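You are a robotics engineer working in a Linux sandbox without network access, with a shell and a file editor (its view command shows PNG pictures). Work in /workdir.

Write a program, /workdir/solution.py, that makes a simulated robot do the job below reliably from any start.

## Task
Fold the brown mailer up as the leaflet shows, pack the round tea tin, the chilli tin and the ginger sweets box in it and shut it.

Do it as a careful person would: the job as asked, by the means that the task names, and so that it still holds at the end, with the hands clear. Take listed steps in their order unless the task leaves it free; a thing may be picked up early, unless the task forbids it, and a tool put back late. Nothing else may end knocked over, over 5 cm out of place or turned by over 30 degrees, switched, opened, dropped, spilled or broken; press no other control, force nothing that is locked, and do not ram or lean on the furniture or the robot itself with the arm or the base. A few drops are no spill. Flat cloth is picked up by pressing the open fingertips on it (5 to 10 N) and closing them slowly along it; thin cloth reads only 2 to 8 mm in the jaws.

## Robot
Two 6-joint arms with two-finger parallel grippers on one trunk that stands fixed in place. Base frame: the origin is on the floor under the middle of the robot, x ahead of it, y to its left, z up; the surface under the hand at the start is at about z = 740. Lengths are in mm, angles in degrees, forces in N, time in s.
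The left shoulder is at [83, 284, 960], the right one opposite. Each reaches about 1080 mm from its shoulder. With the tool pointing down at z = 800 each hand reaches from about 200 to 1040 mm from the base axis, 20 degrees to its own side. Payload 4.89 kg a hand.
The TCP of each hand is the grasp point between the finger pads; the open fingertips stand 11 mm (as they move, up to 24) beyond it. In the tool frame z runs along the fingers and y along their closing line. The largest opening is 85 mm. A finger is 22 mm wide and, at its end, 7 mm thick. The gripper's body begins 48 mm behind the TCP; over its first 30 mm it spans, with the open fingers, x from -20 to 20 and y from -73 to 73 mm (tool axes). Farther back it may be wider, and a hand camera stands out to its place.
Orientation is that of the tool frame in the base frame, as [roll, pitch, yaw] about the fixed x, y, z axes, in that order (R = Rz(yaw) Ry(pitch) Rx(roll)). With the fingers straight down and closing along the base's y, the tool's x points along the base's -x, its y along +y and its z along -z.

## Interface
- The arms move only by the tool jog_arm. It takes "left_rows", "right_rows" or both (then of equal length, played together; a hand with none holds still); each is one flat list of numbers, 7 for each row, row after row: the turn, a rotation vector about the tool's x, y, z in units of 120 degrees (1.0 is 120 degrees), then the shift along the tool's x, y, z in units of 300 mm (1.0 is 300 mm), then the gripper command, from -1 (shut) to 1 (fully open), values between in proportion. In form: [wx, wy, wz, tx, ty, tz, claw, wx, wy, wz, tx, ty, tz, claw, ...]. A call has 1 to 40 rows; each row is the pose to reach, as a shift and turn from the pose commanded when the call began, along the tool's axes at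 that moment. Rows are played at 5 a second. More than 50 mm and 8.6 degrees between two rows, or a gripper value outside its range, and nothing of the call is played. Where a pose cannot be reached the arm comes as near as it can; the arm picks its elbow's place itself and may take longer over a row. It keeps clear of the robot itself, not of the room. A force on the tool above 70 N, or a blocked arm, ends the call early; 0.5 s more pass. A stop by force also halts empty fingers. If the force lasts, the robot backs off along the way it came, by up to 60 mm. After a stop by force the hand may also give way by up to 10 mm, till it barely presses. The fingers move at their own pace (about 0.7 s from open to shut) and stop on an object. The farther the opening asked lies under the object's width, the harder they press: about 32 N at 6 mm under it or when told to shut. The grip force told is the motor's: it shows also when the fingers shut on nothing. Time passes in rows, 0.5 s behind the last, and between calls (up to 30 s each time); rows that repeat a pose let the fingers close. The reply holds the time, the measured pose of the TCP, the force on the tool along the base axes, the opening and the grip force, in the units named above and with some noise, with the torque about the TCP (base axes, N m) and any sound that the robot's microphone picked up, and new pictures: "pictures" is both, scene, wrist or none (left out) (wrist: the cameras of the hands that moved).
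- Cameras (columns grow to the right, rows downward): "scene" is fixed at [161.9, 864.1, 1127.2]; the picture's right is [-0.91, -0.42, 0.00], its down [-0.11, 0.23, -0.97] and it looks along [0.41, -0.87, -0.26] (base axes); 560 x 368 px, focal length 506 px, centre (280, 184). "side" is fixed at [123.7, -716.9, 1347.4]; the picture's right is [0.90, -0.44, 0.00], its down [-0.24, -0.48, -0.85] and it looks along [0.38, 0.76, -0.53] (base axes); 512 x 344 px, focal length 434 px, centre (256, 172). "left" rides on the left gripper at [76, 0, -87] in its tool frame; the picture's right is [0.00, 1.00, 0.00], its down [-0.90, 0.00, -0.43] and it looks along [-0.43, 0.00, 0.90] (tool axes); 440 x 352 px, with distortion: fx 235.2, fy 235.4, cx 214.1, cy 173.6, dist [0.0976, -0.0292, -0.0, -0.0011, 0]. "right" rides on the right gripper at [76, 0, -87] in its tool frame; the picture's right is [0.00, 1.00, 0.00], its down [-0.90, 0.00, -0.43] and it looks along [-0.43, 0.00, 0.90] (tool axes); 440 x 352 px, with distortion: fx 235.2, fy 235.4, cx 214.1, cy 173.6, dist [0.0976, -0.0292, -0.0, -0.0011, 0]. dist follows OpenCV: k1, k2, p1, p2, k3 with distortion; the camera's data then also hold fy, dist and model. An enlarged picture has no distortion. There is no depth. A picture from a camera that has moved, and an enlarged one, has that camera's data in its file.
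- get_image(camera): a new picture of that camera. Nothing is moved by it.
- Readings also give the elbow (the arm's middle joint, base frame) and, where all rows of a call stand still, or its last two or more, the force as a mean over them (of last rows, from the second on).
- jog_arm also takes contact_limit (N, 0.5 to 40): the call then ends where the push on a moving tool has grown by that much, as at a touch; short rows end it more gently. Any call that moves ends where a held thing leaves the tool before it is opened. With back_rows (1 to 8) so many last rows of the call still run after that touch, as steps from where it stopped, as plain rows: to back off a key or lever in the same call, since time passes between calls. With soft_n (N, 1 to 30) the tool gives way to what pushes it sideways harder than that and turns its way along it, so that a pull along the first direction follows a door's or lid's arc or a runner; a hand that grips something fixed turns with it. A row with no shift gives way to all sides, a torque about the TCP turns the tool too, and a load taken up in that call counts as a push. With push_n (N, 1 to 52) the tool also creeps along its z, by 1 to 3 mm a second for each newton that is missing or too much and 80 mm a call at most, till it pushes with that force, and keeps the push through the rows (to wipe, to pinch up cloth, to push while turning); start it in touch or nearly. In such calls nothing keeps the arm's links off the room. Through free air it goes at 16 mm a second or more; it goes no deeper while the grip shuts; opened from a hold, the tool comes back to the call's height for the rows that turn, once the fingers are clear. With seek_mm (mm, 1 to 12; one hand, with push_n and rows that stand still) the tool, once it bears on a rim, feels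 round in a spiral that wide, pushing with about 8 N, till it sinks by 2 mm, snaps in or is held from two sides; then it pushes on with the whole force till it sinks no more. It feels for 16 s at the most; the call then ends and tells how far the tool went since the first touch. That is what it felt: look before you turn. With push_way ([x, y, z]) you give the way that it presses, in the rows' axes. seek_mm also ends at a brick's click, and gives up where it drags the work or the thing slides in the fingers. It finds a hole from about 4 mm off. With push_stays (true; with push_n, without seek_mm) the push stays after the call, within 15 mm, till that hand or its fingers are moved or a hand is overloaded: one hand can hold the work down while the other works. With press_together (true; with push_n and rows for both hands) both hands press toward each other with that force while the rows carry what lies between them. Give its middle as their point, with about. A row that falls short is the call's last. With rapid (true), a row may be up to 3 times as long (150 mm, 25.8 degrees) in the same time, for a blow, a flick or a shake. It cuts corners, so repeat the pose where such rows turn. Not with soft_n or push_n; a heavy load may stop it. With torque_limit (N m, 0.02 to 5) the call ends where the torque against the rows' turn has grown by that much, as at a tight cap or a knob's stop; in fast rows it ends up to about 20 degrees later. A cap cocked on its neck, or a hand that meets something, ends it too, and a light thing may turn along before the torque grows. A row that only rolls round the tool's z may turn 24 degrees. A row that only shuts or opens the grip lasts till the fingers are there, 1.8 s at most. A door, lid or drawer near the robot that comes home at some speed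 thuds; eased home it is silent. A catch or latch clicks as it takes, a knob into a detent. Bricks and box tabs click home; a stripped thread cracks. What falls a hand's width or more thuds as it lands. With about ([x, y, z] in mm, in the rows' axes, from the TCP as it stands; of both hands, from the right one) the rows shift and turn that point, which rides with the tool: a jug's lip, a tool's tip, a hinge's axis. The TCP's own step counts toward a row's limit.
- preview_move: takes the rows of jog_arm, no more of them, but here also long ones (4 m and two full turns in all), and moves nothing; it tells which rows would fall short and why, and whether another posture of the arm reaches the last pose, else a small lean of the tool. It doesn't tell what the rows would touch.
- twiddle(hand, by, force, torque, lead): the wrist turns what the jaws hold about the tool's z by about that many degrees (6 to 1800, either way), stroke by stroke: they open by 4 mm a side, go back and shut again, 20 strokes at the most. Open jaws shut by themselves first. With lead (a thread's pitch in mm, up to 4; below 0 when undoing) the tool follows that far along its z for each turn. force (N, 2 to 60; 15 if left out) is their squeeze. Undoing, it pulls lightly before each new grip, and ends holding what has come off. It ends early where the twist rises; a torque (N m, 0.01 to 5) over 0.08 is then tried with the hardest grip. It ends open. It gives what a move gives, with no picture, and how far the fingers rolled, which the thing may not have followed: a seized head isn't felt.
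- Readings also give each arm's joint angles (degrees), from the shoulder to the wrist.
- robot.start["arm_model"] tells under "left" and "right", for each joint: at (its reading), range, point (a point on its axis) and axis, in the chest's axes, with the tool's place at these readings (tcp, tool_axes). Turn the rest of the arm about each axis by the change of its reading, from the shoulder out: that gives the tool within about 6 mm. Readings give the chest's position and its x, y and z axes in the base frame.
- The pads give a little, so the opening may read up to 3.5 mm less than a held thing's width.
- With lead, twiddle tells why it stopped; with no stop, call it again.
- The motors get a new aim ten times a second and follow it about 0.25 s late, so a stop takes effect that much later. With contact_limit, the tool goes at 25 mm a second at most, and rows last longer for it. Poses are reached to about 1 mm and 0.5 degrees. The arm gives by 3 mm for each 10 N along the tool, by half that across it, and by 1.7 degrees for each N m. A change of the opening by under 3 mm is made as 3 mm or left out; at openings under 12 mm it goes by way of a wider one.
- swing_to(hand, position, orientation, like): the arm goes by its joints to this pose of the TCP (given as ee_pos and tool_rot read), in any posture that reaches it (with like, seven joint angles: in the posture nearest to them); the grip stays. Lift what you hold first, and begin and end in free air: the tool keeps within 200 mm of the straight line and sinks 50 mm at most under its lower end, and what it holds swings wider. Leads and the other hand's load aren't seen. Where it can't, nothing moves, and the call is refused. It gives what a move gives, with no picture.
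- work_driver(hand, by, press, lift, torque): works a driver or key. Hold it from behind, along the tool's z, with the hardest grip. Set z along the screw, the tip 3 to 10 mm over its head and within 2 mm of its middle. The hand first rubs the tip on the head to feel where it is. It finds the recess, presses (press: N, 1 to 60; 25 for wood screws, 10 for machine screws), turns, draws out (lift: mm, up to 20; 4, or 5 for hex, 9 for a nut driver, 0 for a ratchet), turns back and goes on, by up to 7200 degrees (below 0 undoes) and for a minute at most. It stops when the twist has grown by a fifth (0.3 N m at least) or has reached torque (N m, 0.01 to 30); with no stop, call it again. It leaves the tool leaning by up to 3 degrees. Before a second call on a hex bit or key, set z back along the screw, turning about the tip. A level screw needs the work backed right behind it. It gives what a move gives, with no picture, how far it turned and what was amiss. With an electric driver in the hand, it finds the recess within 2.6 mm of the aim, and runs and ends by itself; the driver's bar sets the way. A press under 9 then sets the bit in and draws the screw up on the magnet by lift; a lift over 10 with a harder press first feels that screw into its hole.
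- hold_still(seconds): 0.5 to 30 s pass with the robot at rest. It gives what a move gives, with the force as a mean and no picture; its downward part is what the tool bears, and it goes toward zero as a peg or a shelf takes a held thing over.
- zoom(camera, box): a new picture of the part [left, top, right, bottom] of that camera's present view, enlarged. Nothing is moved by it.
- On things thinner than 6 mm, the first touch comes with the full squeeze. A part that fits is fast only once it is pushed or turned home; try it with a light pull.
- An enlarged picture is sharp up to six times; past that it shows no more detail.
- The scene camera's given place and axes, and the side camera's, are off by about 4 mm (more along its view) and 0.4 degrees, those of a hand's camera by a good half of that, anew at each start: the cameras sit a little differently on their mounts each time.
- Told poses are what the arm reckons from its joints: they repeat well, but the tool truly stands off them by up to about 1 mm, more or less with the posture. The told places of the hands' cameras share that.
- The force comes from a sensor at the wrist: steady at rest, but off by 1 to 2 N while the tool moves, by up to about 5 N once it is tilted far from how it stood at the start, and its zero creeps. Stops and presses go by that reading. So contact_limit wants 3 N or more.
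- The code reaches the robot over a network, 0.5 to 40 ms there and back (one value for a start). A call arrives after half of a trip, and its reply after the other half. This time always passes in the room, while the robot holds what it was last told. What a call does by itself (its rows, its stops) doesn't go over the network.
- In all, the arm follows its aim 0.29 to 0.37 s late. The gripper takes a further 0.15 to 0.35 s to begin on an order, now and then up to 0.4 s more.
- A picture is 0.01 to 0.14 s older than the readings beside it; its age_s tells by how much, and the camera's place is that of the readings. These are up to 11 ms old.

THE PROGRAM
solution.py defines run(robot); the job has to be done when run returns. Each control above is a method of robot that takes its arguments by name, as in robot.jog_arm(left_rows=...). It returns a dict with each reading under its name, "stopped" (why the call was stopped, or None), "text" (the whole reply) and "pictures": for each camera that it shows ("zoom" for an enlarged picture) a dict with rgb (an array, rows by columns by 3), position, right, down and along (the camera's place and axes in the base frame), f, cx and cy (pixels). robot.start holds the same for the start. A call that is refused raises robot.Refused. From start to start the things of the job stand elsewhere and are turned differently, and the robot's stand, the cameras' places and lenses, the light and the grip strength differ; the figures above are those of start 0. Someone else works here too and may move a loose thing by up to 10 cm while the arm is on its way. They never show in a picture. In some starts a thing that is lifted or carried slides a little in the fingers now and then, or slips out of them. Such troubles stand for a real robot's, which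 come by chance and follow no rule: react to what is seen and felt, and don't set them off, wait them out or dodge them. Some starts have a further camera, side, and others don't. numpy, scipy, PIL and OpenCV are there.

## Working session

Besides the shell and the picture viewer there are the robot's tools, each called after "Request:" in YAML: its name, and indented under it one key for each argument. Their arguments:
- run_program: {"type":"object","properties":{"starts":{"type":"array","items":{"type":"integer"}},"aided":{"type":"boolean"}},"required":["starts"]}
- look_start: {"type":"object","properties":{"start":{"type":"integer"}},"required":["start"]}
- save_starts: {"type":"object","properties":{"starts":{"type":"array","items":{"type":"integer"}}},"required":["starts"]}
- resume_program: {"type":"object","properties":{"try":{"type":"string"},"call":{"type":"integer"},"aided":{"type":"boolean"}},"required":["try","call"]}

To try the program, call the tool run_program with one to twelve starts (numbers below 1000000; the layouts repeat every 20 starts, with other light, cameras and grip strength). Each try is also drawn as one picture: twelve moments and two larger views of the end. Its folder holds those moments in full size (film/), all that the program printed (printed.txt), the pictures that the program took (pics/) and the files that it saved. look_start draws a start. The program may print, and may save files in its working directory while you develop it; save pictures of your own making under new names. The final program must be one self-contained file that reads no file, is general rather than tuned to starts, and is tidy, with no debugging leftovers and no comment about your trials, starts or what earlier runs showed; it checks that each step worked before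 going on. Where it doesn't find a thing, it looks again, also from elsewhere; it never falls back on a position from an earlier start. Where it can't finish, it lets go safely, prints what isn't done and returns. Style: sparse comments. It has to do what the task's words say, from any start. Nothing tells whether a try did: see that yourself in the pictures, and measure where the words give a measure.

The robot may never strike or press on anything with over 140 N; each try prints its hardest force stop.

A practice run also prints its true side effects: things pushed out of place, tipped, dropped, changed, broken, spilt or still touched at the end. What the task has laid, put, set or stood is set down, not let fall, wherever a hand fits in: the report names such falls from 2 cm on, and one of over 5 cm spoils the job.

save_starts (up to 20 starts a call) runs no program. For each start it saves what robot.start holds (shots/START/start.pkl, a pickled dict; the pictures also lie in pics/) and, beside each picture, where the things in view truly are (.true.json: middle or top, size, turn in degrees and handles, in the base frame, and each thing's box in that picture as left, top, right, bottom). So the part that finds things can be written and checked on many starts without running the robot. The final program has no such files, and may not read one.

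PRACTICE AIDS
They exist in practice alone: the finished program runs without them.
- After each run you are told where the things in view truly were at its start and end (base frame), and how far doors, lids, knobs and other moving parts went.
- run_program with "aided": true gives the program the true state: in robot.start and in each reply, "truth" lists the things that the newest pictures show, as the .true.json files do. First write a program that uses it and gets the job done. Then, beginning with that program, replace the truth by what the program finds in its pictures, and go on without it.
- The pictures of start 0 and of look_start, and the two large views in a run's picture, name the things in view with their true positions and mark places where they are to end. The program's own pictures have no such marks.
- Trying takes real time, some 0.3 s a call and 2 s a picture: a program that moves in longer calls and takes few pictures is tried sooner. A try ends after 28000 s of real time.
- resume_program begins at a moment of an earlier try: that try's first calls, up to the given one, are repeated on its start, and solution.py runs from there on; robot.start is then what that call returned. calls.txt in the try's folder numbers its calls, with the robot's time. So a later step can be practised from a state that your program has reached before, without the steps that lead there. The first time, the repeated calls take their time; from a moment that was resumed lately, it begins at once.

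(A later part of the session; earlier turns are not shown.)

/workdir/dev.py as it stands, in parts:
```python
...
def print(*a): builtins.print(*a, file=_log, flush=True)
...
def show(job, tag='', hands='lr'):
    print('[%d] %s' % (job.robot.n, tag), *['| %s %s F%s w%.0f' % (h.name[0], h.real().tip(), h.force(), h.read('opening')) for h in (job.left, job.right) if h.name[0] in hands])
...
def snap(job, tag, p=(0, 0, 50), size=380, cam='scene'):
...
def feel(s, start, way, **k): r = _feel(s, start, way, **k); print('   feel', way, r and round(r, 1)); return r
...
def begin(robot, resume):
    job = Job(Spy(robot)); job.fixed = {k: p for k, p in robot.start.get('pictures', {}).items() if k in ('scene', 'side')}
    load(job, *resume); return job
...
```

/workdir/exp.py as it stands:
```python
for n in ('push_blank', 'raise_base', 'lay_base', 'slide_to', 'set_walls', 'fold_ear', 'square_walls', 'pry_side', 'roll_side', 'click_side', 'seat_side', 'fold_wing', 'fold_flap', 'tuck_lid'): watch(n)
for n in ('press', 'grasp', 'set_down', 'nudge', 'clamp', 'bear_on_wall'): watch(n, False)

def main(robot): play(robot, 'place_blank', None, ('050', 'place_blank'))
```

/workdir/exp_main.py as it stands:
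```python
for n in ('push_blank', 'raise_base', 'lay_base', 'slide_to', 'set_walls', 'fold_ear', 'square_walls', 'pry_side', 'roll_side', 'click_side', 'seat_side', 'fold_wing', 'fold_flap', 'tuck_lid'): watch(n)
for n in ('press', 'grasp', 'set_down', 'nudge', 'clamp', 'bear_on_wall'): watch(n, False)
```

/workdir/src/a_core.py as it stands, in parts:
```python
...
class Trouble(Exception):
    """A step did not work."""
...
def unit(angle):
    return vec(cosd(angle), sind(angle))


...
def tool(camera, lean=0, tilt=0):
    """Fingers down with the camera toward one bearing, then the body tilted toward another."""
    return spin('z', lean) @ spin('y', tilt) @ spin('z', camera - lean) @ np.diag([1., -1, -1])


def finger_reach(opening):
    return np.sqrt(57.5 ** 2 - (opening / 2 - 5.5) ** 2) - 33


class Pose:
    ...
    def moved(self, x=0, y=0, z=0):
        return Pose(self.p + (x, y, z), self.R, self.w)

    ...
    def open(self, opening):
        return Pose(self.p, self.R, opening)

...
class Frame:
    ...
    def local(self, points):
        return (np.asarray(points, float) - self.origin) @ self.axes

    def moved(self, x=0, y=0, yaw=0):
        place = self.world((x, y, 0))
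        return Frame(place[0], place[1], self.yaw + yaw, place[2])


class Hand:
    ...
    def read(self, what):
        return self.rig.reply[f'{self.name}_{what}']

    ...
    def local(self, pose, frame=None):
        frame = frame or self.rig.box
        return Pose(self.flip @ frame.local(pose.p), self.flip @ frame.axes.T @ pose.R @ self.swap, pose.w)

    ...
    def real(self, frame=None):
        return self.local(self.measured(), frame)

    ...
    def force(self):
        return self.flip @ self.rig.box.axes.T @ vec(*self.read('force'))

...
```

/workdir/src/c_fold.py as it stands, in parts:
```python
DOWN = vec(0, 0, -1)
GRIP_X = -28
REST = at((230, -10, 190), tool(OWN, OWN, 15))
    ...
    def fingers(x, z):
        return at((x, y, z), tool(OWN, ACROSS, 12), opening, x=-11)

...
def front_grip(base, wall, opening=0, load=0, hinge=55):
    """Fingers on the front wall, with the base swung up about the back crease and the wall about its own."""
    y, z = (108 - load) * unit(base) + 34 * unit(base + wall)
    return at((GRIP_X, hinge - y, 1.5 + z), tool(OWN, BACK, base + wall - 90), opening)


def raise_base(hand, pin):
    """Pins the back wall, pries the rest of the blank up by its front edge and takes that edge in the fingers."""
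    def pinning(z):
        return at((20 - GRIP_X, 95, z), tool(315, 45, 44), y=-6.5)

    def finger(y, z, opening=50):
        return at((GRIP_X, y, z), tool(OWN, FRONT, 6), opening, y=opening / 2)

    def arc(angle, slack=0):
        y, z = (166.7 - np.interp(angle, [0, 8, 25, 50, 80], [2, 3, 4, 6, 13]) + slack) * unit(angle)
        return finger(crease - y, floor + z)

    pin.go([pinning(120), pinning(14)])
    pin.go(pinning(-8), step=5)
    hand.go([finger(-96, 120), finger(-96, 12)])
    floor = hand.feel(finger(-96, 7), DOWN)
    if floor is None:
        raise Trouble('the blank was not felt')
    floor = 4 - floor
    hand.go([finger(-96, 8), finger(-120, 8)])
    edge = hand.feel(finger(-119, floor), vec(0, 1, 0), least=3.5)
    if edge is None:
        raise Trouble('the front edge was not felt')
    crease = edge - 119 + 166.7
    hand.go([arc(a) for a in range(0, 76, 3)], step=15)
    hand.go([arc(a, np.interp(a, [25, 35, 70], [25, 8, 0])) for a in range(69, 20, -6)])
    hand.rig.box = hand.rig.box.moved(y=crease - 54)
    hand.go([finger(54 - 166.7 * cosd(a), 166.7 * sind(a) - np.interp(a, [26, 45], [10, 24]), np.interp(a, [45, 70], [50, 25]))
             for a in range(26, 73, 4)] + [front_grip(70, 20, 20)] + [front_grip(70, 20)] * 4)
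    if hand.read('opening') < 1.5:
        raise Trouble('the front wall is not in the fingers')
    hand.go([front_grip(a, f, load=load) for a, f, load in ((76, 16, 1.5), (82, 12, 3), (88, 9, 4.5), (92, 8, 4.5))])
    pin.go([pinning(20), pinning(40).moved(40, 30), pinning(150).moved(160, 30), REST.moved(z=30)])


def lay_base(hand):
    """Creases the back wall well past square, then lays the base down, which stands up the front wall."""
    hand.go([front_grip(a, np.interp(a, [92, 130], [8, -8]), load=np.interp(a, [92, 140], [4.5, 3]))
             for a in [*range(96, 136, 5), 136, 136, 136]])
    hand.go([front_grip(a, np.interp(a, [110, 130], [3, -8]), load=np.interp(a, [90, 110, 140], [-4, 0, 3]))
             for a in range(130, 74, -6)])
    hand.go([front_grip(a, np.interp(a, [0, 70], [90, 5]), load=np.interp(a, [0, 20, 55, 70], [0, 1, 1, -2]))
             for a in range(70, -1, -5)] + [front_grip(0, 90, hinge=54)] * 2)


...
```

View /workdir/v/m.png

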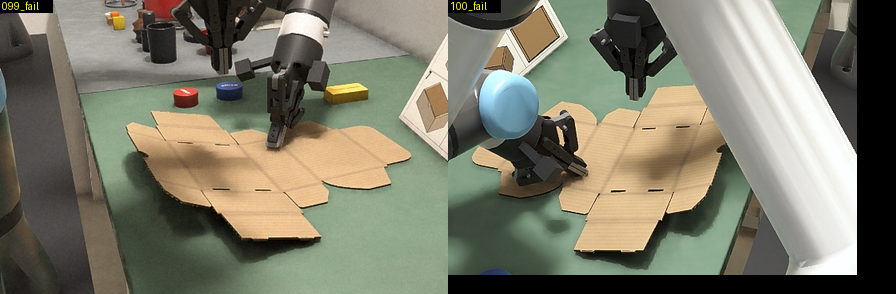

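```bash
cd /workdir && grep -n "def " steps.py | head -40; grep -n "def lift" -A50 steps.py | head -110
```

```text
3:def up(q, z): return q + A(0, 0, z)
4:def home(s): return at((s * 230, -10, 190), tool(OUT[s], OUT[s], 15), 0)
5:def wall_grip(a, f, w=0, pre=0, yh=56):
8:def back_wall(b, top=136, hold=0):
16:    def arc(a, out=0):
39:def press(b, s, p, lean=30, w=0, z=-5):
42:def unpress(b, s):
45:def poke(c, n, R):
49:def ear_pose(s, t, e):
54:def ears(b, s, top=155, hold=15):
64:def u2(a): return A(cosd(a), sind(a))
65:def chain(al, be, r):
67:def lift_side(b, s, top=78, load=4.5):
74:    def arc(a, pre):
84:def roll_pose(s, al, be, r, lean=42, w=None):
95:def roll(b, s):
102:def R2(s, be): return roll_pose(s, 90, be, np.interp(be, [150, 190, 218, 246], [16, 21, 30, 50]))
103:def tuck(b, s):
111:def seat(b, s):
117:def carry(b, c, yaw):
120:def wall_push(t, a, r, tilt):
124:def overfold(b, top=150, hold=30):
142:def grip_front(b):
145:def drop_front(b):
148:def feel(b, h, q, way, step=2., tries=8, least=3.):
157:def square(b, s):
167:def fetch(b, name, p, cam, spot):
176:def nudge(b, x0, x1, y):
179:def pack(b, where):
183:def clamp(b, s, y=-22, lean=15):
186:def unclamp(b, s):
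188:def bear(b, s, y=20, z=52):
191:def wing_pose(s, e):
195:def wing(b, s, top=165, hold=10):
204:def along(a): return A(0, -sind(a), cosd(a))
205:def lid_edge(th): return A(0, 55, 60.5) + 104.3 * along(th)
206:def flap(b, top=85):
212:def cage(th, f, lean, r=30):
218:def shut(b):
67:def lift_side(b, s, top=78, load=4.5):
68-    h = HAND[s]; b.stage('side%+d' % s)
69-    F = lambda x, z: at((s * x, 0, z), tool(270, OUT[s], 5), 40, y=-s * 20)
70-    b.go(**{h: [F(221, 90), F(221, 10)]})
71-    z0 = 3 - feel(b, h, F(221, 3), A(0, 0, -1)); f0 = b.f0
72-    b.go(**{h: F(221, z0 + .5)})
73-    x0 = 217 - feel(b, h, F(217, z0), A(-s, 0, 0), least=3.5) - 63.7
74-    def arc(a, pre):
75-        return F(*(A(x0, z0) + 6.7 * u2(max(a / 2, a - 16)) + (57 - pre) * u2(a)))
76-    pre, last = 2., 0
77-    for a in (8, 22, 40, 58, top):
78-        b.go(**{h: [arc(x, pre) for x in np.linspace(last, a, 5)] + [arc(a, pre)] * 2}, v=10); last = a
79-        f = b.force(h) - f0; push = A(s * f[0], f[2]) @ u2(a)
80-        if not MOCK: print('  a', a, 'pre %.1f push %.1f perp %.1f' % (pre, push, A(s * f[0], f[2]) @ u2(a - 90))); pre += np.clip((load - push) / 3.5, -1, 1)
81-    b.snap('scene', 'lift', (s * 140, 0, 30), 200)
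82-    b.go(**{h: [arc(a, -np.interp(a, [30, 45, top], [20, 6, -pre])) for a in np.arange(top - 8, 25, -8)]})
83-    b.snap('scene', 'srest', (s * 100, 0, 50), 350)
84-def roll_pose(s, al, be, r, lean=42, w=None):
85-    """The inner finger on the inner wall; without w, the outer finger on the upright outer wall."""
86-    c = chain(al, be, r); n = u2(be + 90); p = c
87-    for _ in range(4):
88-        if w is None or al == 90:
89-            o = A(89, min(50, p[1])); d = p - o; lean, ww = np.degrees(np.arctan2(d[1], -d[0])), np.hypot(*d)
90-        else: ww = np.clip((p[1] - 16) / sind(lean), 0, w)
91-        y, z = u2(180 - lean), u2(90 - lean)
92-        k = np.array([0 * y, 6.5 * y, 13 * y + 6.5 * z])
93-        p = c - k[np.argmax(k @ n)] if be > 180 - lean - 1e-9 else c - n * (k @ n).max() - 3 * y
94-    return at((s * p[0], -4, p[1]), tool(270, OUT[s], lean), ww, y=s * ww / 2)
95-def roll(b, s):
96-    h = HAND[s]; b.stage('roll%+d' % s); S = lambda t: (b.show(t, h[0]), b.snap('scene', t.replace(' ', ''), (s * 70, 0, 50), 300))
97-    R1 = lambda a: roll_pose(s, a, a + np.interp(a, [0, 40, 88], [54, 54, 58]), np.interp(a, [0, 40, 88], [18, 18, 16]), w=36)
98-    q = R1(0) + A(s * 62, 0, 0)
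99-    b.go(**{h: [up(b.now(h), 10) + A(s * 30, 0, 0), up(q, 30), q, q + A(-s * 30, 0, 0), q + A(-s * 50, 0, 0)] + [R1(a) for a in np.arange(0, 89, 4)] + [R2(s, 150)]})
100-    b.go(**{h: [R2(s, x) for x in np.arange(154, 219, 4)]}, om=4); S('be 218')
101-    tuck(b, s)
102-def R2(s, be): return roll_pose(s, 90, be, np.interp(be, [150, 190, 218, 246], [16, 21, 30, 50]))
103-def tuck(b, s):
104-    h = HAND[s]; S = lambda t: (b.show(t, h[0]), b.snap('scene', t.replace(' ', ''), (s * 70, 0, 50), 300))
105-    b.go(**{h: [R2(s, x) for x in np.arange(222, 247, 4)] + [R2(s, 246)] * 2}, om=4); S('be 246')
106-    G = lambda w, z=15, x=84.6: at((s * x, -4, z), tool(270), w)
107-    b.go(**{h: [G(18, 14.5, 80), G(10, 15, 83)] + [G(0, 15.5)] * 4}); S('pinch')
108-    b.go(**{h: [G(0, 15.5, 87)] * 2 + [G(13, x=88)] * 4}); S('loose')
109-    b.go(**{h: [G(13, 9, 88)] * 2}, v=2); S('down')
110-    b.go(**{h: [G(30, 11)] * 4 + [G(30, 75)]}); S('let')
111-def seat(b, s):
112-    h = HAND[s]; b.stage('seat%+d' % s)
113-    S = lambda z: at((s * 84.6, -4, z), tool(270), 0)
114-    b.go(**{h: [S(75)] * 4 + [S(67)]})
115-    for z in (59, 53):
116-        b.go(**{h: [S(z)] * 3}, v=4); b.show('z %d' % z, h[0]); b.snap('scene', 'seat', (s * 70, 0, 50), 300)
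117-def carry(b, c, yaw):
```

View /workdir/runs/052_start16/film/10_156s.png

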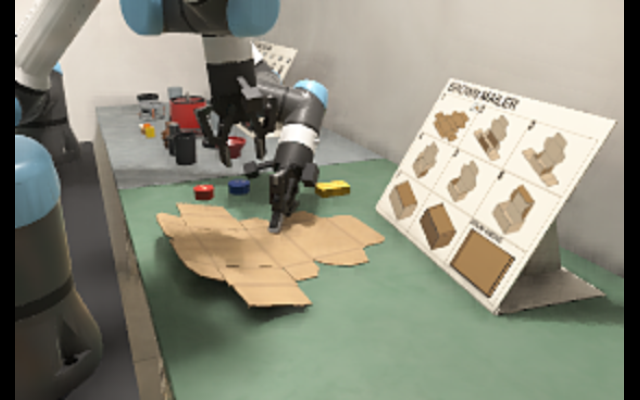

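```bash
cd /workdir && sed -n 5,38p steps.py; for d in runs/02[0-9]* runs/01[5-9]*; do if grep -q "push\|arc" $d/log.txt 2>/dev/null; then echo $d; head -c 1200 $d/log.txt; fi; done | head -120
```

```text
def wall_grip(a, f, w=0, pre=0, yh=56):
    d = a + f
    return at((35, yh - (108 - pre) * cosd(a) - 34 * cosd(d), 1.5 + (108 - pre) * sind(a) + 34 * sind(d)), tool(0, 90, d - 90), w)
def back_wall(b, top=136, hold=0):
    b.stage('pin')
    H = lambda z: at((15, 95, z), tool(225, 135, 44), 0, y=6.5)
    F = lambda y, z, w=50: at((35, y, z), tool(0, 270, 6), w, y=w / 2)
    b.go(left=[H(90), H(14)], right=[F(-120, 120), F(-120, 12)])
    b.go(left=H(-8), right=F(-120, 3), v=5)
    z0 = 3 - feel(b, 'right', F(-120, 3), A(0, 0, -1))
    y0 = -118 + feel(b, 'right', F(-118, z0), A(0, 1, 0), least=3.5) + 166.7
    def arc(a, out=0):
        r = 166.7 - np.interp(a, [0, 8, 25, 50, 80], [2, 3, 4, 6, 13]) + out
        return F(y0 - r * cosd(a), z0 + r * sind(a))
    b.stage('lift')
    b.go(right=[arc(a) for a in np.arange(0, 76, 3)], v=15); b.show('up')
    b.go(right=[arc(a, np.interp(a, [25, 35, 70], [25, 8, 0])) for a in np.arange(69, 20, -6)])
    b.snap('scene', 'rest', (0, 0, 80), 400)
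    b.stage('regrasp')
    b.go(right=[F(y0 - 166.7 * cosd(a), 166.7 * sind(a) - np.interp(a, [26, 45], [10, 24]), np.interp(a, [45, 70], [50, 25])) for a in np.arange(26, 73, 4)])
    b.go(right=[wall_grip(70, 20, 20)] + [wall_grip(70, 20)] * 4); b.show('grasp')
    b.go(right=[wall_grip(76, 16, pre=1.5), wall_grip(82, 12, pre=3), wall_grip(88, 9, pre=4.5), wall_grip(92, 8, pre=4.5)]); b.show('92')
    b.stage('unpin')
    b.go(left=[H(20), H(40) + A(-40, 30, 0), H(150) + A(-160, 30, 0), up(home(-1), 30)]); b.show('unpinned')
    b.stage('over')
    K = lambda a: wall_grip(a, np.interp(a, [92, 130], [8, -8]), pre=np.interp(a, [92, 140], [4.5, 3]))
    b.go(right=[K(a) for a in np.arange(96, top, 5)] + [K(top)] * 3); b.show('a %d' % top, 'r')
    b.snap('scene', 'over', (0, 0, 80), 400)
    if hold: b.wait(hold); b.show('held', 'r')
    b.go(right=[wall_grip(a, np.interp(a, [110, 130], [3, -8]), pre=np.interp(a, [90, 110, 140], [-4, 0, 3])) for a in np.arange(top - 6, 74, -6)]); b.show('back', 'r')
    b.stage('lay')
    b.go(right=[wall_grip(a, np.interp(a, [0, 70], [90, 5]), pre=np.interp(a, [0, 20, 55, 70], [0, 1, 1, -2])) for a in np.arange(70, -1, -5)]); b.show('flat', 'r')
    b.go(right=[wall_grip(0, 90, yh=54)] * 2); b.show('flat', 'r')
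    b.snap('scene', 'flat', (0, 0, 80), 400)
runs/024_start18
-- pin t=4
-- lift t=8
[4] pre | l [13.3 92.4 6.4] e[-0.0 0.7 6.8] F[-2.6 -5.1 15.7] w0 | r [21.5 -117.1 1.4] e[-0.4 -0.4 1.7] F[-0.3 -2.2 5.6] w0
[5] up | l [13.5 92.5 6.4] e[0.1 0.8 6.8] F[-2.6 -5.2 16.3] w0 | r [21.7 20.9 150.4] e[-0.2 -0.1 0.3] F[-0.4 -0.2 0.5] w0
   <7 rest> box [0.0 0.0 2.0] yaw -0 tilt 0
-- regrasp t=19
[10] grasp | l [13.5 92.6 6.4] e[0.1 0.9 6.8] F[-2.2 -4.5 15.7] w0 | r [35.3 19.2 137.2] e[0.3 0.1 0.2] F[-0.3 -0.2 -0.2] w0
[11] 92 | l [13.5 92.7 6.4] e[0.1 1.0 6.8] F[-2.3 -4.4 15.5] w0 | r [34.9 65.1 138.7] e[-0.1 -0.4 0.3] F[-0.2 0.2 0.9] w0
-- unpin t=28
[12] unpinned | l [-229.7 -9.8 219.9] e[0.2 0.2 -0.1] F[-0.7 -0.2 -0.4] w0 | r [35.6 65.5 138.6] e[0.6 0.0 0.2] F[-0.6 -0.1 1.0] w0
-- over t=32
[13] a 136 | r [35.4 152.5 101.1] e[0.4 0.1 -0.0] F[-0.3 2.2 2.4] w0
   <14 over> box [0.0 0.0 2.0] yaw -0 tilt 0
[15] back | r [35.4 22.9 143.1] e[0.4 0.3 -0.4] F[0.2 -0.6 -0.6] w0
-- lay t=37
[16] flat | r [35.4 -51.5 35.6] e[0.5 0.6 0.1] F[0.5 -0.0 1.0] w0
[17] flat | r [35.4 -53.7 35.7] e[0.4 0.4 0.2] F[-0.4 0.2 0.5] w0
   <18 flat> box [0.0 0.0 2.0] yaw -0 tilt 0
MARK back 18
-- backpush t=42
   <23 behind> box [0.0 0.0 2.0] yaw -0 tilt 0, Ltop 1
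[24] top runs/027_start18
-- pin t=4
   feel: cmd 4.0 f 4.1 -> 2.8, real 1.9
   feel: cmd 8.0 f 3.3 -> 6.7, real 6.1
-- lift t=18
[12] up | l [18.6 94.6 6.1] e[0.1 2.8 9.6] F[-1.7 -0.8 20.4] w0 | r [35.4 40.2 153.8] e[0.4 0.1 1.8] F[-0.1 -3.6 3.2] w50
   <14 rest> box [0.3 7.0 24.0] yaw -0 tilt 24, back 24, front 16, Router 2
-- regrasp t=27
[16] grasp | l [18.7 94.6 6.1] e[0.2 2.9 9.6] F[-2.3 -1.4 20.6] w0 | r [35.3 18.3 137.7] e[0.3 -0.8 0.9] F[0.0 -2.3 0.8] w3
[17] 92 | l [18.7 94.6 6.0] e[0.2 2.9 9.5] F[-1.1 -2.3 20.8] w0 | r [35.3 65.4 143.7] e[0.3 -0.1 5.4] F[1.4 -1.7 12.9] w3
-- unpin t=33
[18] unpinned | l [-229.9 -9.9 220.3] e[0.1 -0.1 0.3] F[-0.3 0.8 -0.5] w0 | r [35.3 65.9 143.8] e[0.3 0.5 5.5] F[1.7 -0.7 12.8] w3
-- over t=38
[19] a 136 | r [35.0 153.4 103.9] e[-0.0 1.1 2.8] F[-1.2 3.0 9.0] w3
   <20 over> box [0.4 92.0 39.0] yaw -0 tilt 136, back 136, front -8, Router -1
[21] back | r [35.6 22.7 143.1] e[0.5 0.2 -0.3] F[0.1 -0.4 -0.9] w3
-- lay t=43
[22] flat | r [34.8 -51.2 36.5] e[-0.2 0.7 1.2] F[0.3 -0.8 2.7] w3
[23] flat | r [34.9 -53.0 36.6] e[-0.1 0.8 1.3] F[0.3 0.6 3.2] w3
   <24 flat> box [0.0 1.0 1.0] yaw -0 tilt 0, back 60, front 89
MARK back 24
-- backpush t=48
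   <29 behind> box [-1runs/028_start18
-- backpush t=48
   <28 letgo> box [0.0 1.0 2.0] yaw -0 tilt 0, back 60, front 50, Ltop 1, Router 1
   <30 behind> box [0.0 1.0 2.0] yaw -0 tilt 0, back 94, Ltop 1, lid 1
[31] top | l [-129.8 0.1 7.3] e[0.4 0.2 7.4] F[-0.9 -2.7 18.9] w61 | r [29.8 16.6 34.9] e[-0.1 2.7 3.4] F[0.4 5.4 6.9] w0
[32] held | l [-129.7 0.3 7.3] e[0.5 0.4 7.4] F[-0.4 -2.1 18.7] w61 | r [30.0 14.9 33.7] e[0.1 1.1 2.2] F[0.3 3.9 4.1] w0
   <33 bover> box [0.9 -2.0 1.0] yaw -1 tilt 0, back 142, front 50, Lback ear -21, Llid wing -1, Ltop 1, Rback ear -13
-- frontpush t=100
[35] top | l [-129.5 1.9 7.1] e[0.4 1.8 7.1] F[0.3 1.3 18.2] w61 | r [29.4 -12.9 33.8] e[-0.5 1.0 2.0] F[-1.5 -3.6 4.2] w0
[36] held | l [-129.4 1.7 7.1] e[0.6 1.6 7.1] F[0.9 0.2 18.4] w61 | r [29.5 -12.7 33.3] e[-0.4 1.3 1.5] F[-1.4 -2.5 2.9] w0
   <37 fover> box [-0.6 10.0 1.0] yaw 3 tilt 0, back 84, front 138, Lback ear -10, Lfront ear -19, Llid wing 9, Ltop 1, lid 1, Rfront ear -5
   <40 walls> box [-0.6 10.0 2.0] yaw 3 tilt 0, front 82, Lback ear -10, Lfront ear -8, Llid wing 9, Ltop 1, lid 1, Rfront ear -1
MARK walls 40
[41] grip | r [35.3 -54.2 35.2] e[0.3 -0.2 -0.1] F[-0.4 0.0 0.1] w3
-- carry t=146
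MARK carried 43
   <44 loc> box 
```

```bash
cd /workdir && python3 - <<'EOF'
p='src/c_fold.py'; s=open(p).read()
a=s.index('def raise_base'); b=s.index('def lay_base')
s=s[:a]+'''def raise_base(hand, pin):
    """Pins the back wall, pries the rest of the blank up by its front edge and takes that edge in the fingers."""
    def pinning(z):
        return at((20 - GRIP_X, 95, z), tool(315, 45, 44), y=-6.5)

    def finger(y, z, opening=50):
        return at((GRIP_X, y, z), tool(OWN, FRONT, 6), opening, y=opening / 2)

    def arc(angle, slack=0):
        y, z = (166.7 - np.interp(angle, [0, 8, 25, 50], [2, 3, 4, 6]) + slack) * unit(angle)
        return finger(54 - y, floor + z)

    def under(angle):
        y, z = (166.7 - np.interp(angle, [30, 50], [4, 0])) * unit(angle)
        return finger(54 - y, max(z - 24, 5), np.interp(angle, [45, 70], [50, 25]))

    pin.go([pinning(120), pinning(14)])
    pin.go(pinning(-8), step=5)
    hand.go([finger(-96, 120), finger(-96, 12)])
    depth = hand.feel(finger(-96, 7), DOWN)
    if depth is None:
        raise Trouble('the blank was not felt')
    floor = 3.7 - depth
    hand.go([finger(-96, 8), finger(-120, 8)])
    edge = hand.feel(finger(-119, floor), vec(0, 1, 0), least=3.5)
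    if edge is None:
        raise Trouble('the front edge was not felt')
    hand.rig.box = hand.rig.box.moved(y=edge - 6.3)
    hand.go([arc(a) for a in range(0, 46, 3)], step=15)
    hand.go([arc(a, np.interp(a, [10, 25, 45], [12, 8, 0])) for a in range(39, 8, -6)] + [under(10).moved(y=-12)])
    TRACE(hand, 'rest')
    hand.go([under(a) for a in range(10, 73, 4)])
    TRACE(hand, 'up')
    hand.go([front_grip(70, 20, 20)] + [front_grip(70, 20)] * 4)
    if hand.read('opening') < 1.5:
        raise Trouble('the front wall is not in the fingers')
    hand.go([front_grip(a, f, load=load) for a, f, load in ((76, 16, 1.5), (82, 12, 3), (88, 9, 4.5), (92, 8, 4.5))])
    pin.go([pinning(20), pinning(40).moved(40, 30), pinning(150).moved(160, 30), REST.moved(z=30)])


'''+s[b:]
open(p,'w').write(s)
EOF
cat >> dev.py <<'EOF'
def TRACE(hand, tag, p=(0, 0, 50), size=380): show(hand.rig, tag, hand.name[0]); snap(hand.rig, tag, p, size)
EOF
cat exp_main.py > exp.py; echo "def main(robot): play(robot, 'stand_walls', None, ('052', 'stand_walls'))" >> exp.py
```

```text
(no output)
```

Request:
resume_program:
  try: "052_start16"
  call: 81
  aided: true

```text
start 16: the program ran to its end; ended at 287 s after 47 calls; force stops 0; side effects: none; picture: runs/053_start16/film.png
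truly, at the start (base frame, mm): brown mailer middle [359.0, -289.0, 741.0], turned -71.0 degrees; round tea tin middle [299.0, -29.0, 751.0], turned 169.0 degrees; brown mailer inside top [362.0, -288.0, 743.0], turned -71.0 degrees; chilli tin middle [398.0, 8.0, 752.0], turned -73.0 degrees; ginger sweets box middle [502.0, -30.0, 750.0], turned 119.0 degrees; mailer leaflet middle [750.0, -261.0, 873.0], turned -96.0 degrees; brown mailer tuck flap middle [590.0, -212.0, 741.0], turned to -0.0 degrees (shut 90.0, open 0.0); brown mailer left lid wing middle [485.0, -143.0, 741.0], turned to 0.0 degrees (shut 90.0, open 0.0); brown mailer right back ear middle [471.0, -366.0, 741.0], turned to 0.0 degrees (shut 90.0, open 0.0); brown mailer right inner wall middle [417.0, -463.0, 741.0], turned to 0.0 degrees (shut 90.0, open 0.0); brown mailer right lid wing middle [547.0, -330.0, 741.0], turned to 0.0 degrees (shut 90.0, open 0.0); brown mailer right wall top middle [407.0, -432.0, 741.0], turned to 0.0 degrees (shut 90.0, open 0.0); brown mailer right outer wall middle [396.0, -401.0, 741.0], turned to -0.0 degrees (shut 90.0, open 0.0); brown mailer lid middle [516.0, -237.0, 741.0], turned to -0.0 degrees (shut 90.0, open 0.0); brown mailer back wall middle [438.0, -263.0, 741.0], turned to -0.0 degrees (shut 90.0, open 0.0); brown mailer right front ear middle [315.0, -418.0, 741.0], turned to -0.0 degrees (shut 90.0, open 0.0)
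truly, at the end (base frame, mm): brown mailer middle [475.0, -144.0, 742.0], turned -86.0 degrees; round tea tin middle [451.0, 180.0, 751.0], turned 168.0 degrees; brown mailer inside top [479.0, -144.0, 743.0], turned -86.0 degrees; chilli tin middle [370.0, 170.0, 752.0], turned -73.0 degrees; ginger sweets box middle [641.0, 90.0, 750.0], turned -180.0 degrees; brown mailer tuck flap middle [544.0, -139.0, 931.0], turned to 0.1 degrees (shut 90.0, open 0.0); brown mailer lid middle [538.0, -139.0, 853.0], turned to 0.9 degrees (shut 90.0, open 0.0); brown mailer left lid wing middle [531.0, -41.0, 853.0], turned to 0.6 degrees (shut 90.0, open 0.0); brown mailer right lid wing middle [545.0, -238.0, 853.0], turned to 0.1 degrees (shut 90.0, open 0.0); brown mailer left inner wall middle [461.0, 39.0, 742.0], turned to 0.7 degrees (shut 90.0, open 0.0); brown mailer left wall top middle [464.0, 6.0, 742.0], turned to -0.7 degrees (shut 90.0, open 0.0); brown mailer left front ear middle [400.0, -41.0, 767.0], turned to -10.1 degrees (shut 90.0, open 0.0); brown mailer left back ear middle [527.0, -32.0, 769.0], turned to -8.8 degrees (shut 90.0, open 0.0); brown mailer left outer wall middle [466.0, -26.0, 742.0], turned to 0.0 degrees (shut 90.0, open 0.0); brown mailer back wall middle [531.0, -140.0, 771.0], turned to 84.8 degrees (shut 90.0, open 0.0); brown mailer front wall middle [411.0, -149.0, 769.0], turned to 70.2 degrees (shut 90.0, open 0.0)
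truly, parts that move: brown mailer tuck flap turns from 90 (shut) to 0 (open) degrees: -0 at the start, -0 to 0.1 on the way, 0.1 at the end; brown mailer left lid wing turns from 90 (shut) to 0 (open) degrees: 0 at the start, 0 to 0.7 on the way, 0.6 at the end; brown mailer right back ear turns from 90 (shut) to 0 (open) degrees: 0 at the start, 0 to 0 on the way, 0 at the end; brown mailer right inner wall turns from 90 (shut) to 0 (open) degrees: 0 at the start, 0 to 0 on the way, -0 at the end; brown mailer right lid wing turns from 90 (shut) to 0 (open) degrees: 0 at the start, 0 to 0.1 on the way, 0.1 at the end; brown mailer right wall top turns from 90 (shut) to 0 (open) degrees: 0 at the start, 0 to 0 on the way, -0 at the end; brown mailer right outer wall turns from 90 (shut) to 0 (open) degrees: -0 at the start, -0.2 to 1.1 on the way, 0 at the end; brown mailer lid turns from 90 (shut) to 0 (open) degrees: -0 at the start, -0 to 1.7 on the way, 0.9 at the end
```

```bash
cd /workdir && ./L
```

```text
/workdir/runs/053_start16
-- stand_walls n=81 t=126
   feel [0.0 0.0 -1.0] 3.5
   feel [0.0 1.0 0.0] 7.0
[97] rest | r [-27.7 -94.1 7.9] F[0.0 0.4 1.1] w50
   <98 rest> box[1.8 -0.5 -0.1 3.0], back 3
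[99] up | r [-27.9 8.6 133.1] F[-0.4 -1.0 -0.6] w26
   <100 up> box[1.7 34.6 0.9 67.0], back 66, front 5
[103] raise_base r | r [-28.8 64.1 141.7] F[-0.8 -1.5 8.7] w3
   <104 raise_baser> box[1.9 57.6 -0.1 91.0], back 91, front 9
[107] lay_base r | r [-28.0 -54.6 35.4] F[0.4 0.8 1.8] w3
   <108 lay_baser> box[2.8 -0.5 -0.1 1.0], back 58, front 88
[109] slide_to r | r [-28.0 -54.3 35.7] F[0.1 -0.8 1.4] w3
   <110 slide_tor> 
[112] press l | l [162.0 0.8 6.5] F[1.3 -2.1 29.2] w76
[120] set_walls r | r [-29.6 -85.8 92.3] F[-0.2 0.5 -0.2] w0
   <121 set_wallsr> box[2.0 4.7 1.2 0.0], back 85, front 70, Lback ear -9, Lfront ear -10, Rfront ear -10
   fit (475.4,-142.8,-86.0) share 0.58 
   fit (475.4,-142.8,-86.0) share 0.58 
   fit (475.5,-142.8,-86.0) share 0.58 
   fit (475.4,-142.8,-86.0) share 0.58 
                                                                                                   ~~~~^^
  File "sol.py", line 966, in stand_walls
    self.locate(self.right, WALLS)
    ~~~~~~~~~~~^^^^^^^^^^^^^^^^^^^
  File "dev.py", line 72, in locate
    was = s.box; v = _locate(s, hand, folds); print('   locate moved', was.local(s.box.origin)[:2], '%.1f' % (s.box.yaw - was.yaw), delta(s, True)); return v
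                     ~~~~~~~^^^^^^^^^^^^^^^^
  File "sol.py", line 902, in locate
    raise Trouble('the mailer does not look as it should')
Trouble: the mailer does not look as it should

[126] FAIL | l [229.9 -10.4 190.0] F[0.1 0.1 -0.1] w0 | r [-0.3 40.2 279.8] F[-0.1 -0.6 -0.4] w85
   <127 fail> 
   <128 fail> 
```

```bash
cd /workdir && cat > exp.py <<'EOF'
def main(robot):
    job = begin(robot, ('052', 'stand_walls')); hand = job.right; pin = job.left
    def pinning(z): return at((20 - GRIP_X, 95, z), tool(315, 45, 44), y=-6.5)
    pin.go([pinning(120), pinning(14)]); pin.go(pinning(-8), step=5)
    def finger(y, z, lean=6, opening=50): return at((GRIP_X, y, z), tool(OWN, FRONT, lean), opening, y=opening / 2)
    hand.go([finger(-96, 120), finger(-96, 12)])
    d = hand.feel(finger(-96, 7), DOWN); print('card top', 7 - d)
    hand.go([finger(-96, 8), finger(-122, 8)])
    d = hand.feel(finger(-122, 5), DOWN); floor = 5 - d; print('table', floor)
    def state():
        job.robot.zoom(camera='scene', box=[200, 100, 560, 330]); T = job.robot.last
        return 'back %s front %s' % (T.get('brown mailer back wall', {}).get('now'), T.get('brown mailer front wall', {}).get('now'))
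    for dz, load, lean in ((0.3, 2, 6), (-0.7, 2, 6), (-0.7, 4, 6), (0.3, 4, 6), (0.3, 2, 15), (0.3, 2, 0)):
        hand.go([finger(-120, 8, lean)])
        edge = hand.feel(finger(-119, floor + dz, lean), vec(0, 1, 0), least=3.5); f0 = hand.free_force
        print('dz', dz, 'load', load, 'lean', lean)
        for a in (0, 3, 6, 10):
            y, z = (166.7 - load - a / 10) * unit(a)
            hand.go([finger(edge - 119 + 166.7 - y, floor + dz + z, lean)] * 2, step=15)
            print('  a', a, 'F', hand.force() - f0, state())
        hand.go([finger(-122, 30, lean)] * 3); print('  rest', state())
EOF
```

```text
(no output)
```

Request:
resume_program:
  try: "052_start16"
  call: 81
  aided: true

```text
start 16: the program crashed; ended at 234 s after 108 calls; force stops 0; side effects: parcel is still touched; parcel front is still touched; parcel back is still touched; picture: runs/054_start16/film.png
truly, at the start (base frame, mm): brown mailer middle [359.0, -289.0, 741.0], turned -71.0 degrees; round tea tin middle [299.0, -29.0, 751.0], turned 169.0 degrees; brown mailer inside top [362.0, -288.0, 743.0], turned -71.0 degrees; chilli tin middle [398.0, 8.0, 752.0], turned -73.0 degrees; ginger sweets box middle [502.0, -30.0, 750.0], turned 119.0 degrees; mailer leaflet middle [750.0, -261.0, 873.0], turned -96.0 degrees; brown mailer tuck flap middle [590.0, -212.0, 741.0], turned to -0.0 degrees (shut 90.0, open 0.0); brown mailer left lid wing middle [485.0, -143.0, 741.0], turned to 0.0 degrees (shut 90.0, open 0.0); brown mailer right back ear middle [471.0, -366.0, 741.0], turned to 0.0 degrees (shut 90.0, open 0.0); brown mailer right inner wall middle [417.0, -463.0, 741.0], turned to 0.0 degrees (shut 90.0, open 0.0); brown mailer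 right lid wing middle [547.0, -330.0, 741.0], turned to 0.0 degrees (shut 90.0, open 0.0); brown mailer right wall top middle [407.0, -432.0, 741.0], turned to 0.0 degrees (shut 90.0, open 0.0); brown mailer right outer wall middle [396.0, -401.0, 741.0], turned to -0.0 degrees (shut 90.0, open 0.0); brown mailer lid middle [516.0, -237.0, 741.0], turned to -0.0 degrees (shut 90.0, open 0.0); brown mailer back wall middle [438.0, -263.0, 741.0], turned to -0.0 degrees (shut 90.0, open 0.0); brown mailer right front ear middle [315.0, -418.0, 741.0], turned to -0.0 degrees (shut 90.0, open 0.0)
truly, at the end (base frame, mm): brown mailer middle [353.0, -134.0, 742.0], turned -86.0 degrees; round tea tin middle [451.0, 180.0, 751.0], turned 168.0 degrees; brown mailer inside top [357.0, -134.0, 743.0], turned -86.0 degrees; chilli tin middle [370.0, 170.0, 752.0], turned -73.0 degrees; ginger sweets box middle [641.0, 90.0, 750.0], turned -180.0 degrees; brown mailer front wall middle [270.0, -140.0, 742.0], turned to -0.0 degrees (shut 90.0, open 0.0); brown mailer left back ear middle [427.0, -20.0, 742.0], turned to 0.4 degrees (shut 90.0, open 0.0); brown mailer back wall middle [436.0, -128.0, 741.0], turned to -0.1 degrees (shut 90.0, open 0.0); brown mailer left lid wing middle [511.0, -24.0, 742.0], turned to 0.6 degrees (shut 90.0, open 0.0); brown mailer left front ear middle [263.0, -31.0, 742.0], turned to 0.1 degrees (shut 90.0, open 0.0); brown mailer lid middle [518.0, -123.0, 742.0], turned to 0.2 degrees (shut 90.0, open 0.0); brown mailer left outer wall middle [345.0, -16.0, 742.0], turned to 0.5 degrees (shut 90.0, open 0.0); brown mailer right front ear middle [278.0, -248.0, 742.0], turned to -0.0 degrees (shut 90.0, open 0.0); brown mailer left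 wall top middle [342.0, 17.0, 742.0], turned to -0.0 degrees (shut 90.0, open 0.0); brown mailer tuck flap middle [596.0, -117.0, 742.0], turned to -0.0 degrees (shut 90.0, open 0.0); brown mailer left inner wall middle [340.0, 49.0, 742.0], turned to -0.0 degrees (shut 90.0, open 0.0)
truly, parts that move: brown mailer tuck flap turns from 90 (shut) to 0 (open) degrees: -0 at the start, -0 to -0 on the way, -0 at the end; brown mailer left lid wing turns from 90 (shut) to 0 (open) degrees: 0 at the start, 0 to 0.6 on the way, 0.6 at the end; brown mailer right back ear turns from 90 (shut) to 0 (open) degrees: 0 at the start, 0 to 0 on the way, 0 at the end; brown mailer right inner wall turns from 90 (shut) to 0 (open) degrees: 0 at the start, 0 to 0 on the way, 0 at the end; brown mailer right lid wing turns from 90 (shut) to 0 (open) degrees: 0 at the start, 0 to 0 on the way, 0 at the end; brown mailer right wall top turns from 90 (shut) to 0 (open) degrees: 0 at the start, 0 to 0 on the way, 0 at the end; brown mailer right outer wall turns from 90 (shut) to 0 (open) degrees: -0 at the start, -0 to -0 on the way, 0 at the end; brown mailer lid turns from 90 (shut) to 0 (open) degrees: -0 at the start, -0 to 0.2 on the way, 0.2 at the end
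Traceback (most recent call last):
  File "solution.py", line 10, in run
    g['main'](robot)
    ~~~~~~~~~^^^^^^^
  File "exp.py", line 19, in main
    hand.go([finger(edge - 119 + 166.7 - y, floor + dz + z, lean)] * 2, step=15)
                    ~~~~~^~~~~
TypeError: unsupported operand type(s) for -: 'NoneType' and 'int'
```

```bash
cd /workdir && ./L
```

```text
/workdir/runs/054_start16
   feel [0.0 0.0 -1.0] 3.7
card top 3.3440000000000225
   feel [0.0 0.0 -1.0] 4.3
table 0.7480000000000224
   feel [0.0 1.0 0.0] 7.6
dz 0.3 load 2 lean 6
  a 0 F [-0.1 -5.7 -0.1] back -0.1 front -0.0
  a 3 F [0.4 -4.7 -0.6] back 2.4 front 0.7
  a 6 F [1.2 -6.4 -0.3] back 4.8 front 2.1
  a 10 F [0.5 -6.5 -0.2] back 8.1 front 3.8
  rest back 0.1 front 0.6
   feel [0.0 1.0 0.0] 7.2
dz -0.7 load 2 lean 6
  a 0 F [-0.5 -6.2 -1.6] back 0.1 front 0.5
  a 3 F [-0.4 -5.1 -3.6] back 2.5 front 0.5
  a 6 F [0.5 -6.5 -3.4] back 5.1 front 1.7
  a 10 F [1.3 -6.8 -3.8] back 8.4 front 3.3
  rest back 0.1 front 0.6
   feel [0.0 1.0 0.0] 7.8
dz -0.7 load 4 lean 6
  a 0 F [-0.2 -10.0 0.3] back 0.1 front 0.6
  a 3 F [-0.0 -9.4 -1.8] back 2.6 front 0.6
  a 6 F [0.5 -8.8 -1.5] back 5.2 front 1.9
  a 10 F [1.9 -9.9 -1.1] back 8.2 front 3.9
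  rest back 0.1 front 0.5
   feel [0.0 1.0 0.0] 8.6
dz 0.3 load 4 lean 6
  a 0 F [1.1 -10.2 -0.2] back 0.0 front 0.5
  a 3 F [2.0 -10.3 -0.1] back 2.5 front 1.2
  a 6 F [0.9 -10.3 0.0] back 5.0 front 2.9
  a 10 F [0.8 -9.7 0.4] back 8.1 front 4.8
  rest back 0.1 front 0.4
   feel [0.0 1.0 0.0] 9.9
dz 0.3 load 2 lean 15
  a 0 F [-0.5 -6.7 0.1] back 0.0 front 0.4
  a 3 F [-0.9 -6.4 -1.6] back 2.7 front 0.8
  a 6 F [-0.8 -7.5 -1.9] back 5.0 front 2.1
  a 10 F [0.4 -7.1 -1.2] back 8.4 front 3.7
  rest back 0.1 front 0.6
   feel [0.0 1.0 0.0] None
dz 0.3 load 2 lean 0
```

```bash
cd /workdir && cat > exp.py <<'EOF'
def main(robot):
    job = begin(robot, ('052', 'stand_walls')); hand = job.right; pin = job.left
    def pinning(z): return at((20 - GRIP_X, 95, z), tool(315, 45, 44), y=-6.5)
    pin.go([pinning(120), pinning(14)]); pin.go(pinning(-8), step=5)
    def finger(y, z, lean=6, opening=50): return at((GRIP_X, y, z), tool(OWN, FRONT, lean), opening, y=opening / 2)
    hand.go([finger(-96, 120), finger(-96, 12)])
    d = hand.feel(finger(-96, 7), DOWN); floor = 3.7 - d
    hand.go([finger(-96, 8), finger(-120, 8)])
    edge = hand.feel(finger(-119, floor), vec(0, 1, 0), least=3.5); f0 = hand.free_force
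    job.box = job.box.moved(y=edge - 6.3)
    def state():
        job.robot.zoom(camera='scene', box=[200, 100, 560, 330]); T = job.robot.last
        b, f = T['brown mailer back wall']['now'], T['brown mailer front wall']['now']
        q = hand.real(); c = q.p + q.R @ vec(0, 25, finger_reach(50))
        e = 108 * unit(b) + 58.7 * unit(b + f); d = vec(54 - c[1], c[2] - 2.05) - e
        return 'back %s front %s' % (b, f) + ' corner along %.1f up %.1f' % (d @ unit(b + f), d @ unit(b + f + 90)) + ' y %.1f' % job.box.local(T['brown mailer back wall']['centre'])[1] + ' pin %s' % pin.force()
    def arc(angle, slack=0):
        y, z = (166.7 - np.interp(angle, [0, 8, 25, 50], [2, 3, 4, 6]) + slack) * unit(angle)
        return finger(54 - y, floor + z)
    for aa in ([0], [3, 6], [9, 12], [15, 18], [21, 24], [27, 30], [33, 36], [39, 42], [45, 48]):
        hand.go([arc(a) for a in aa], step=15)
        print('  a', aa[-1], 'F', hand.force() - f0, state())
EOF
```

```text
(no output)
```

Request:
resume_program:
  try: "052_start16"
  call: 81
  aided: true

```text
start 16: the program ran to its end; ended at 160 s after 32 calls; force stops 0; side effects: parcel front is still touched; parcel back is still touched; picture: runs/055_start16/film.png
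truly, at the start (base frame, mm): brown mailer middle [359.0, -289.0, 741.0], turned -71.0 degrees; round tea tin middle [299.0, -29.0, 751.0], turned 169.0 degrees; brown mailer inside top [362.0, -288.0, 743.0], turned -71.0 degrees; chilli tin middle [398.0, 8.0, 752.0], turned -73.0 degrees; ginger sweets box middle [502.0, -30.0, 750.0], turned 119.0 degrees; mailer leaflet middle [750.0, -261.0, 873.0], turned -96.0 degrees; brown mailer tuck flap middle [590.0, -212.0, 741.0], turned to -0.0 degrees (shut 90.0, open 0.0); brown mailer left lid wing middle [485.0, -143.0, 741.0], turned to 0.0 degrees (shut 90.0, open 0.0); brown mailer right back ear middle [471.0, -366.0, 741.0], turned to 0.0 degrees (shut 90.0, open 0.0); brown mailer right inner wall middle [417.0, -463.0, 741.0], turned to 0.0 degrees (shut 90.0, open 0.0); brown mailer right lid wing middle [547.0, -330.0, 741.0], turned to 0.0 degrees (shut 90.0, open 0.0); brown mailer right wall top middle [407.0, -432.0, 741.0], turned to 0.0 degrees (shut 90.0, open 0.0); brown mailer right outer wall middle [396.0, -401.0, 741.0], turned to -0.0 degrees (shut 90.0, open 0.0); brown mailer lid middle [516.0, -237.0, 741.0], turned to -0.0 degrees (shut 90.0, open 0.0); brown mailer back wall middle [438.0, -263.0, 741.0], turned to -0.0 degrees (shut 90.0, open 0.0); brown mailer right front ear middle [315.0, -418.0, 741.0], turned to -0.0 degrees (shut 90.0, open 0.0)
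truly, at the end (base frame, mm): brown mailer middle [366.0, -132.0, 779.0], turned -87.0 degrees; round tea tin middle [451.0, 180.0, 751.0], turned 168.0 degrees; brown mailer inside top [370.0, -132.0, 777.0], turned -87.0 degrees; chilli tin middle [370.0, 170.0, 752.0], turned -73.0 degrees; ginger sweets box middle [641.0, 90.0, 750.0], turned -180.0 degrees; brown mailer front wall middle [309.0, -135.0, 839.0], turned to 10.2 degrees (shut 90.0, open 0.0); brown mailer left back ear middle [427.0, -20.0, 742.0], turned to 0.3 degrees (shut 90.0, open 0.0); brown mailer back wall middle [435.0, -128.0, 742.0], turned to 43.0 degrees (shut 90.0, open 0.0); brown mailer left lid wing middle [511.0, -25.0, 742.0], turned to 0.7 degrees (shut 90.0, open 0.0); brown mailer lid middle [516.0, -123.0, 742.0], turned to 0.5 degrees (shut 90.0, open 0.0); brown mailer left front ear middle [304.0, -27.0, 839.0], turned to 0.0 degrees (shut 90.0, open 0.0); brown mailer left outer wall middle [360.0, -14.0, 779.0], turned to 1.4 degrees (shut 90.0, open 0.0); brown mailer left wall top middle [358.0, 18.0, 780.0], turned to 0.0 degrees (shut 90.0, open 0.0); brown mailer right front ear middle [316.0, -244.0, 839.0], turned to 0.0 degrees (shut 90.0, open 0.0); brown mailer tuck flap middle [594.0, -119.0, 742.0], turned to -0.0 degrees (shut 90.0, open 0.0); brown mailer left inner wall middle [357.0, 51.0, 780.0], turned to -0.0 degrees (shut 90.0, open 0.0)
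truly, parts that move: brown mailer tuck flap turns from 90 (shut) to 0 (open) degrees: -0 at the start, -0 to -0 on the way, -0 at the end; brown mailer left lid wing turns from 90 (shut) to 0 (open) degrees: 0 at the start, 0 to 0.7 on the way, 0.7 at the end; brown mailer right back ear turns from 90 (shut) to 0 (open) degrees: 0 at the start, 0 to 0 on the way, 0 at the end; brown mailer right inner wall turns from 90 (shut) to 0 (open) degrees: 0 at the start, 0 to 0 on the way, 0 at the end; brown mailer right lid wing turns from 90 (shut) to 0 (open) degrees: 0 at the start, 0 to 0 on the way, 0 at the end; brown mailer right wall top turns from 90 (shut) to 0 (open) degrees: 0 at the start, 0 to 0 on the way, 0 at the end; brown mailer right outer wall turns from 90 (shut) to 0 (open) degrees: -0 at the start, -0 to -0 on the way, 0 at the end; brown mailer lid turns from 90 (shut) to 0 (open) degrees: -0 at the start, -0 to 0.5 on the way, 0.5 at the end
```

```bash
cd /workdir && ./L
```

```text
/workdir/runs/055_start16
   feel [0.0 0.0 -1.0] 3.6
   feel [0.0 1.0 0.0] 7.2
  a 0 F [0.9 -5.1 -0.6] back -0.1 front -0.0 corner along 0.9 up -1.1 y 81.6 pin [0.9 -3.3 25.5]
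  a 6 F [2.4 -4.9 -2.6] back 4.7 front 1.7 corner along 0.3 up -1.0 y 82.6 pin [0.9 -2.2 25.1]
  a 12 F [2.0 -6.3 -2.3] back 9.6 front 4.2 corner along -0.2 up -0.7 y 82.6 pin [0.8 -1.9 25.2]
  a 18 F [2.3 -6.8 -1.7] back 14.5 front 6.8 corner along -0.4 up -0.2 y 82.6 pin [0.4 -1.6 24.9]
  a 24 F [2.1 -7.4 -0.9] back 20.1 front 7.8 corner along -0.9 up 0.2 y 82.6 pin [0.5 -1.1 24.7]
  a 30 F [2.0 -7.7 0.1] back 25.7 front 8.0 corner along -1.1 up 0.5 y 82.6 pin [0.2 -1.0 24.8]
  a 36 F [2.7 -9.6 2.7] back 31.5 front 8.8 corner along -1.6 up 0.8 y 82.6 pin [0.2 -0.5 24.6]
  a 42 F [3.4 -9.6 4.0] back 37.3 front 8.8 corner along -1.6 up 1.2 y 83.6 pin [0.3 0.1 24.4]
  a 48 F [3.3 -10.7 6.9] back 43.0 front 10.2 corner along -1.9 up 1.6 y 83.6 pin [-0.0 0.7 24.3]
```

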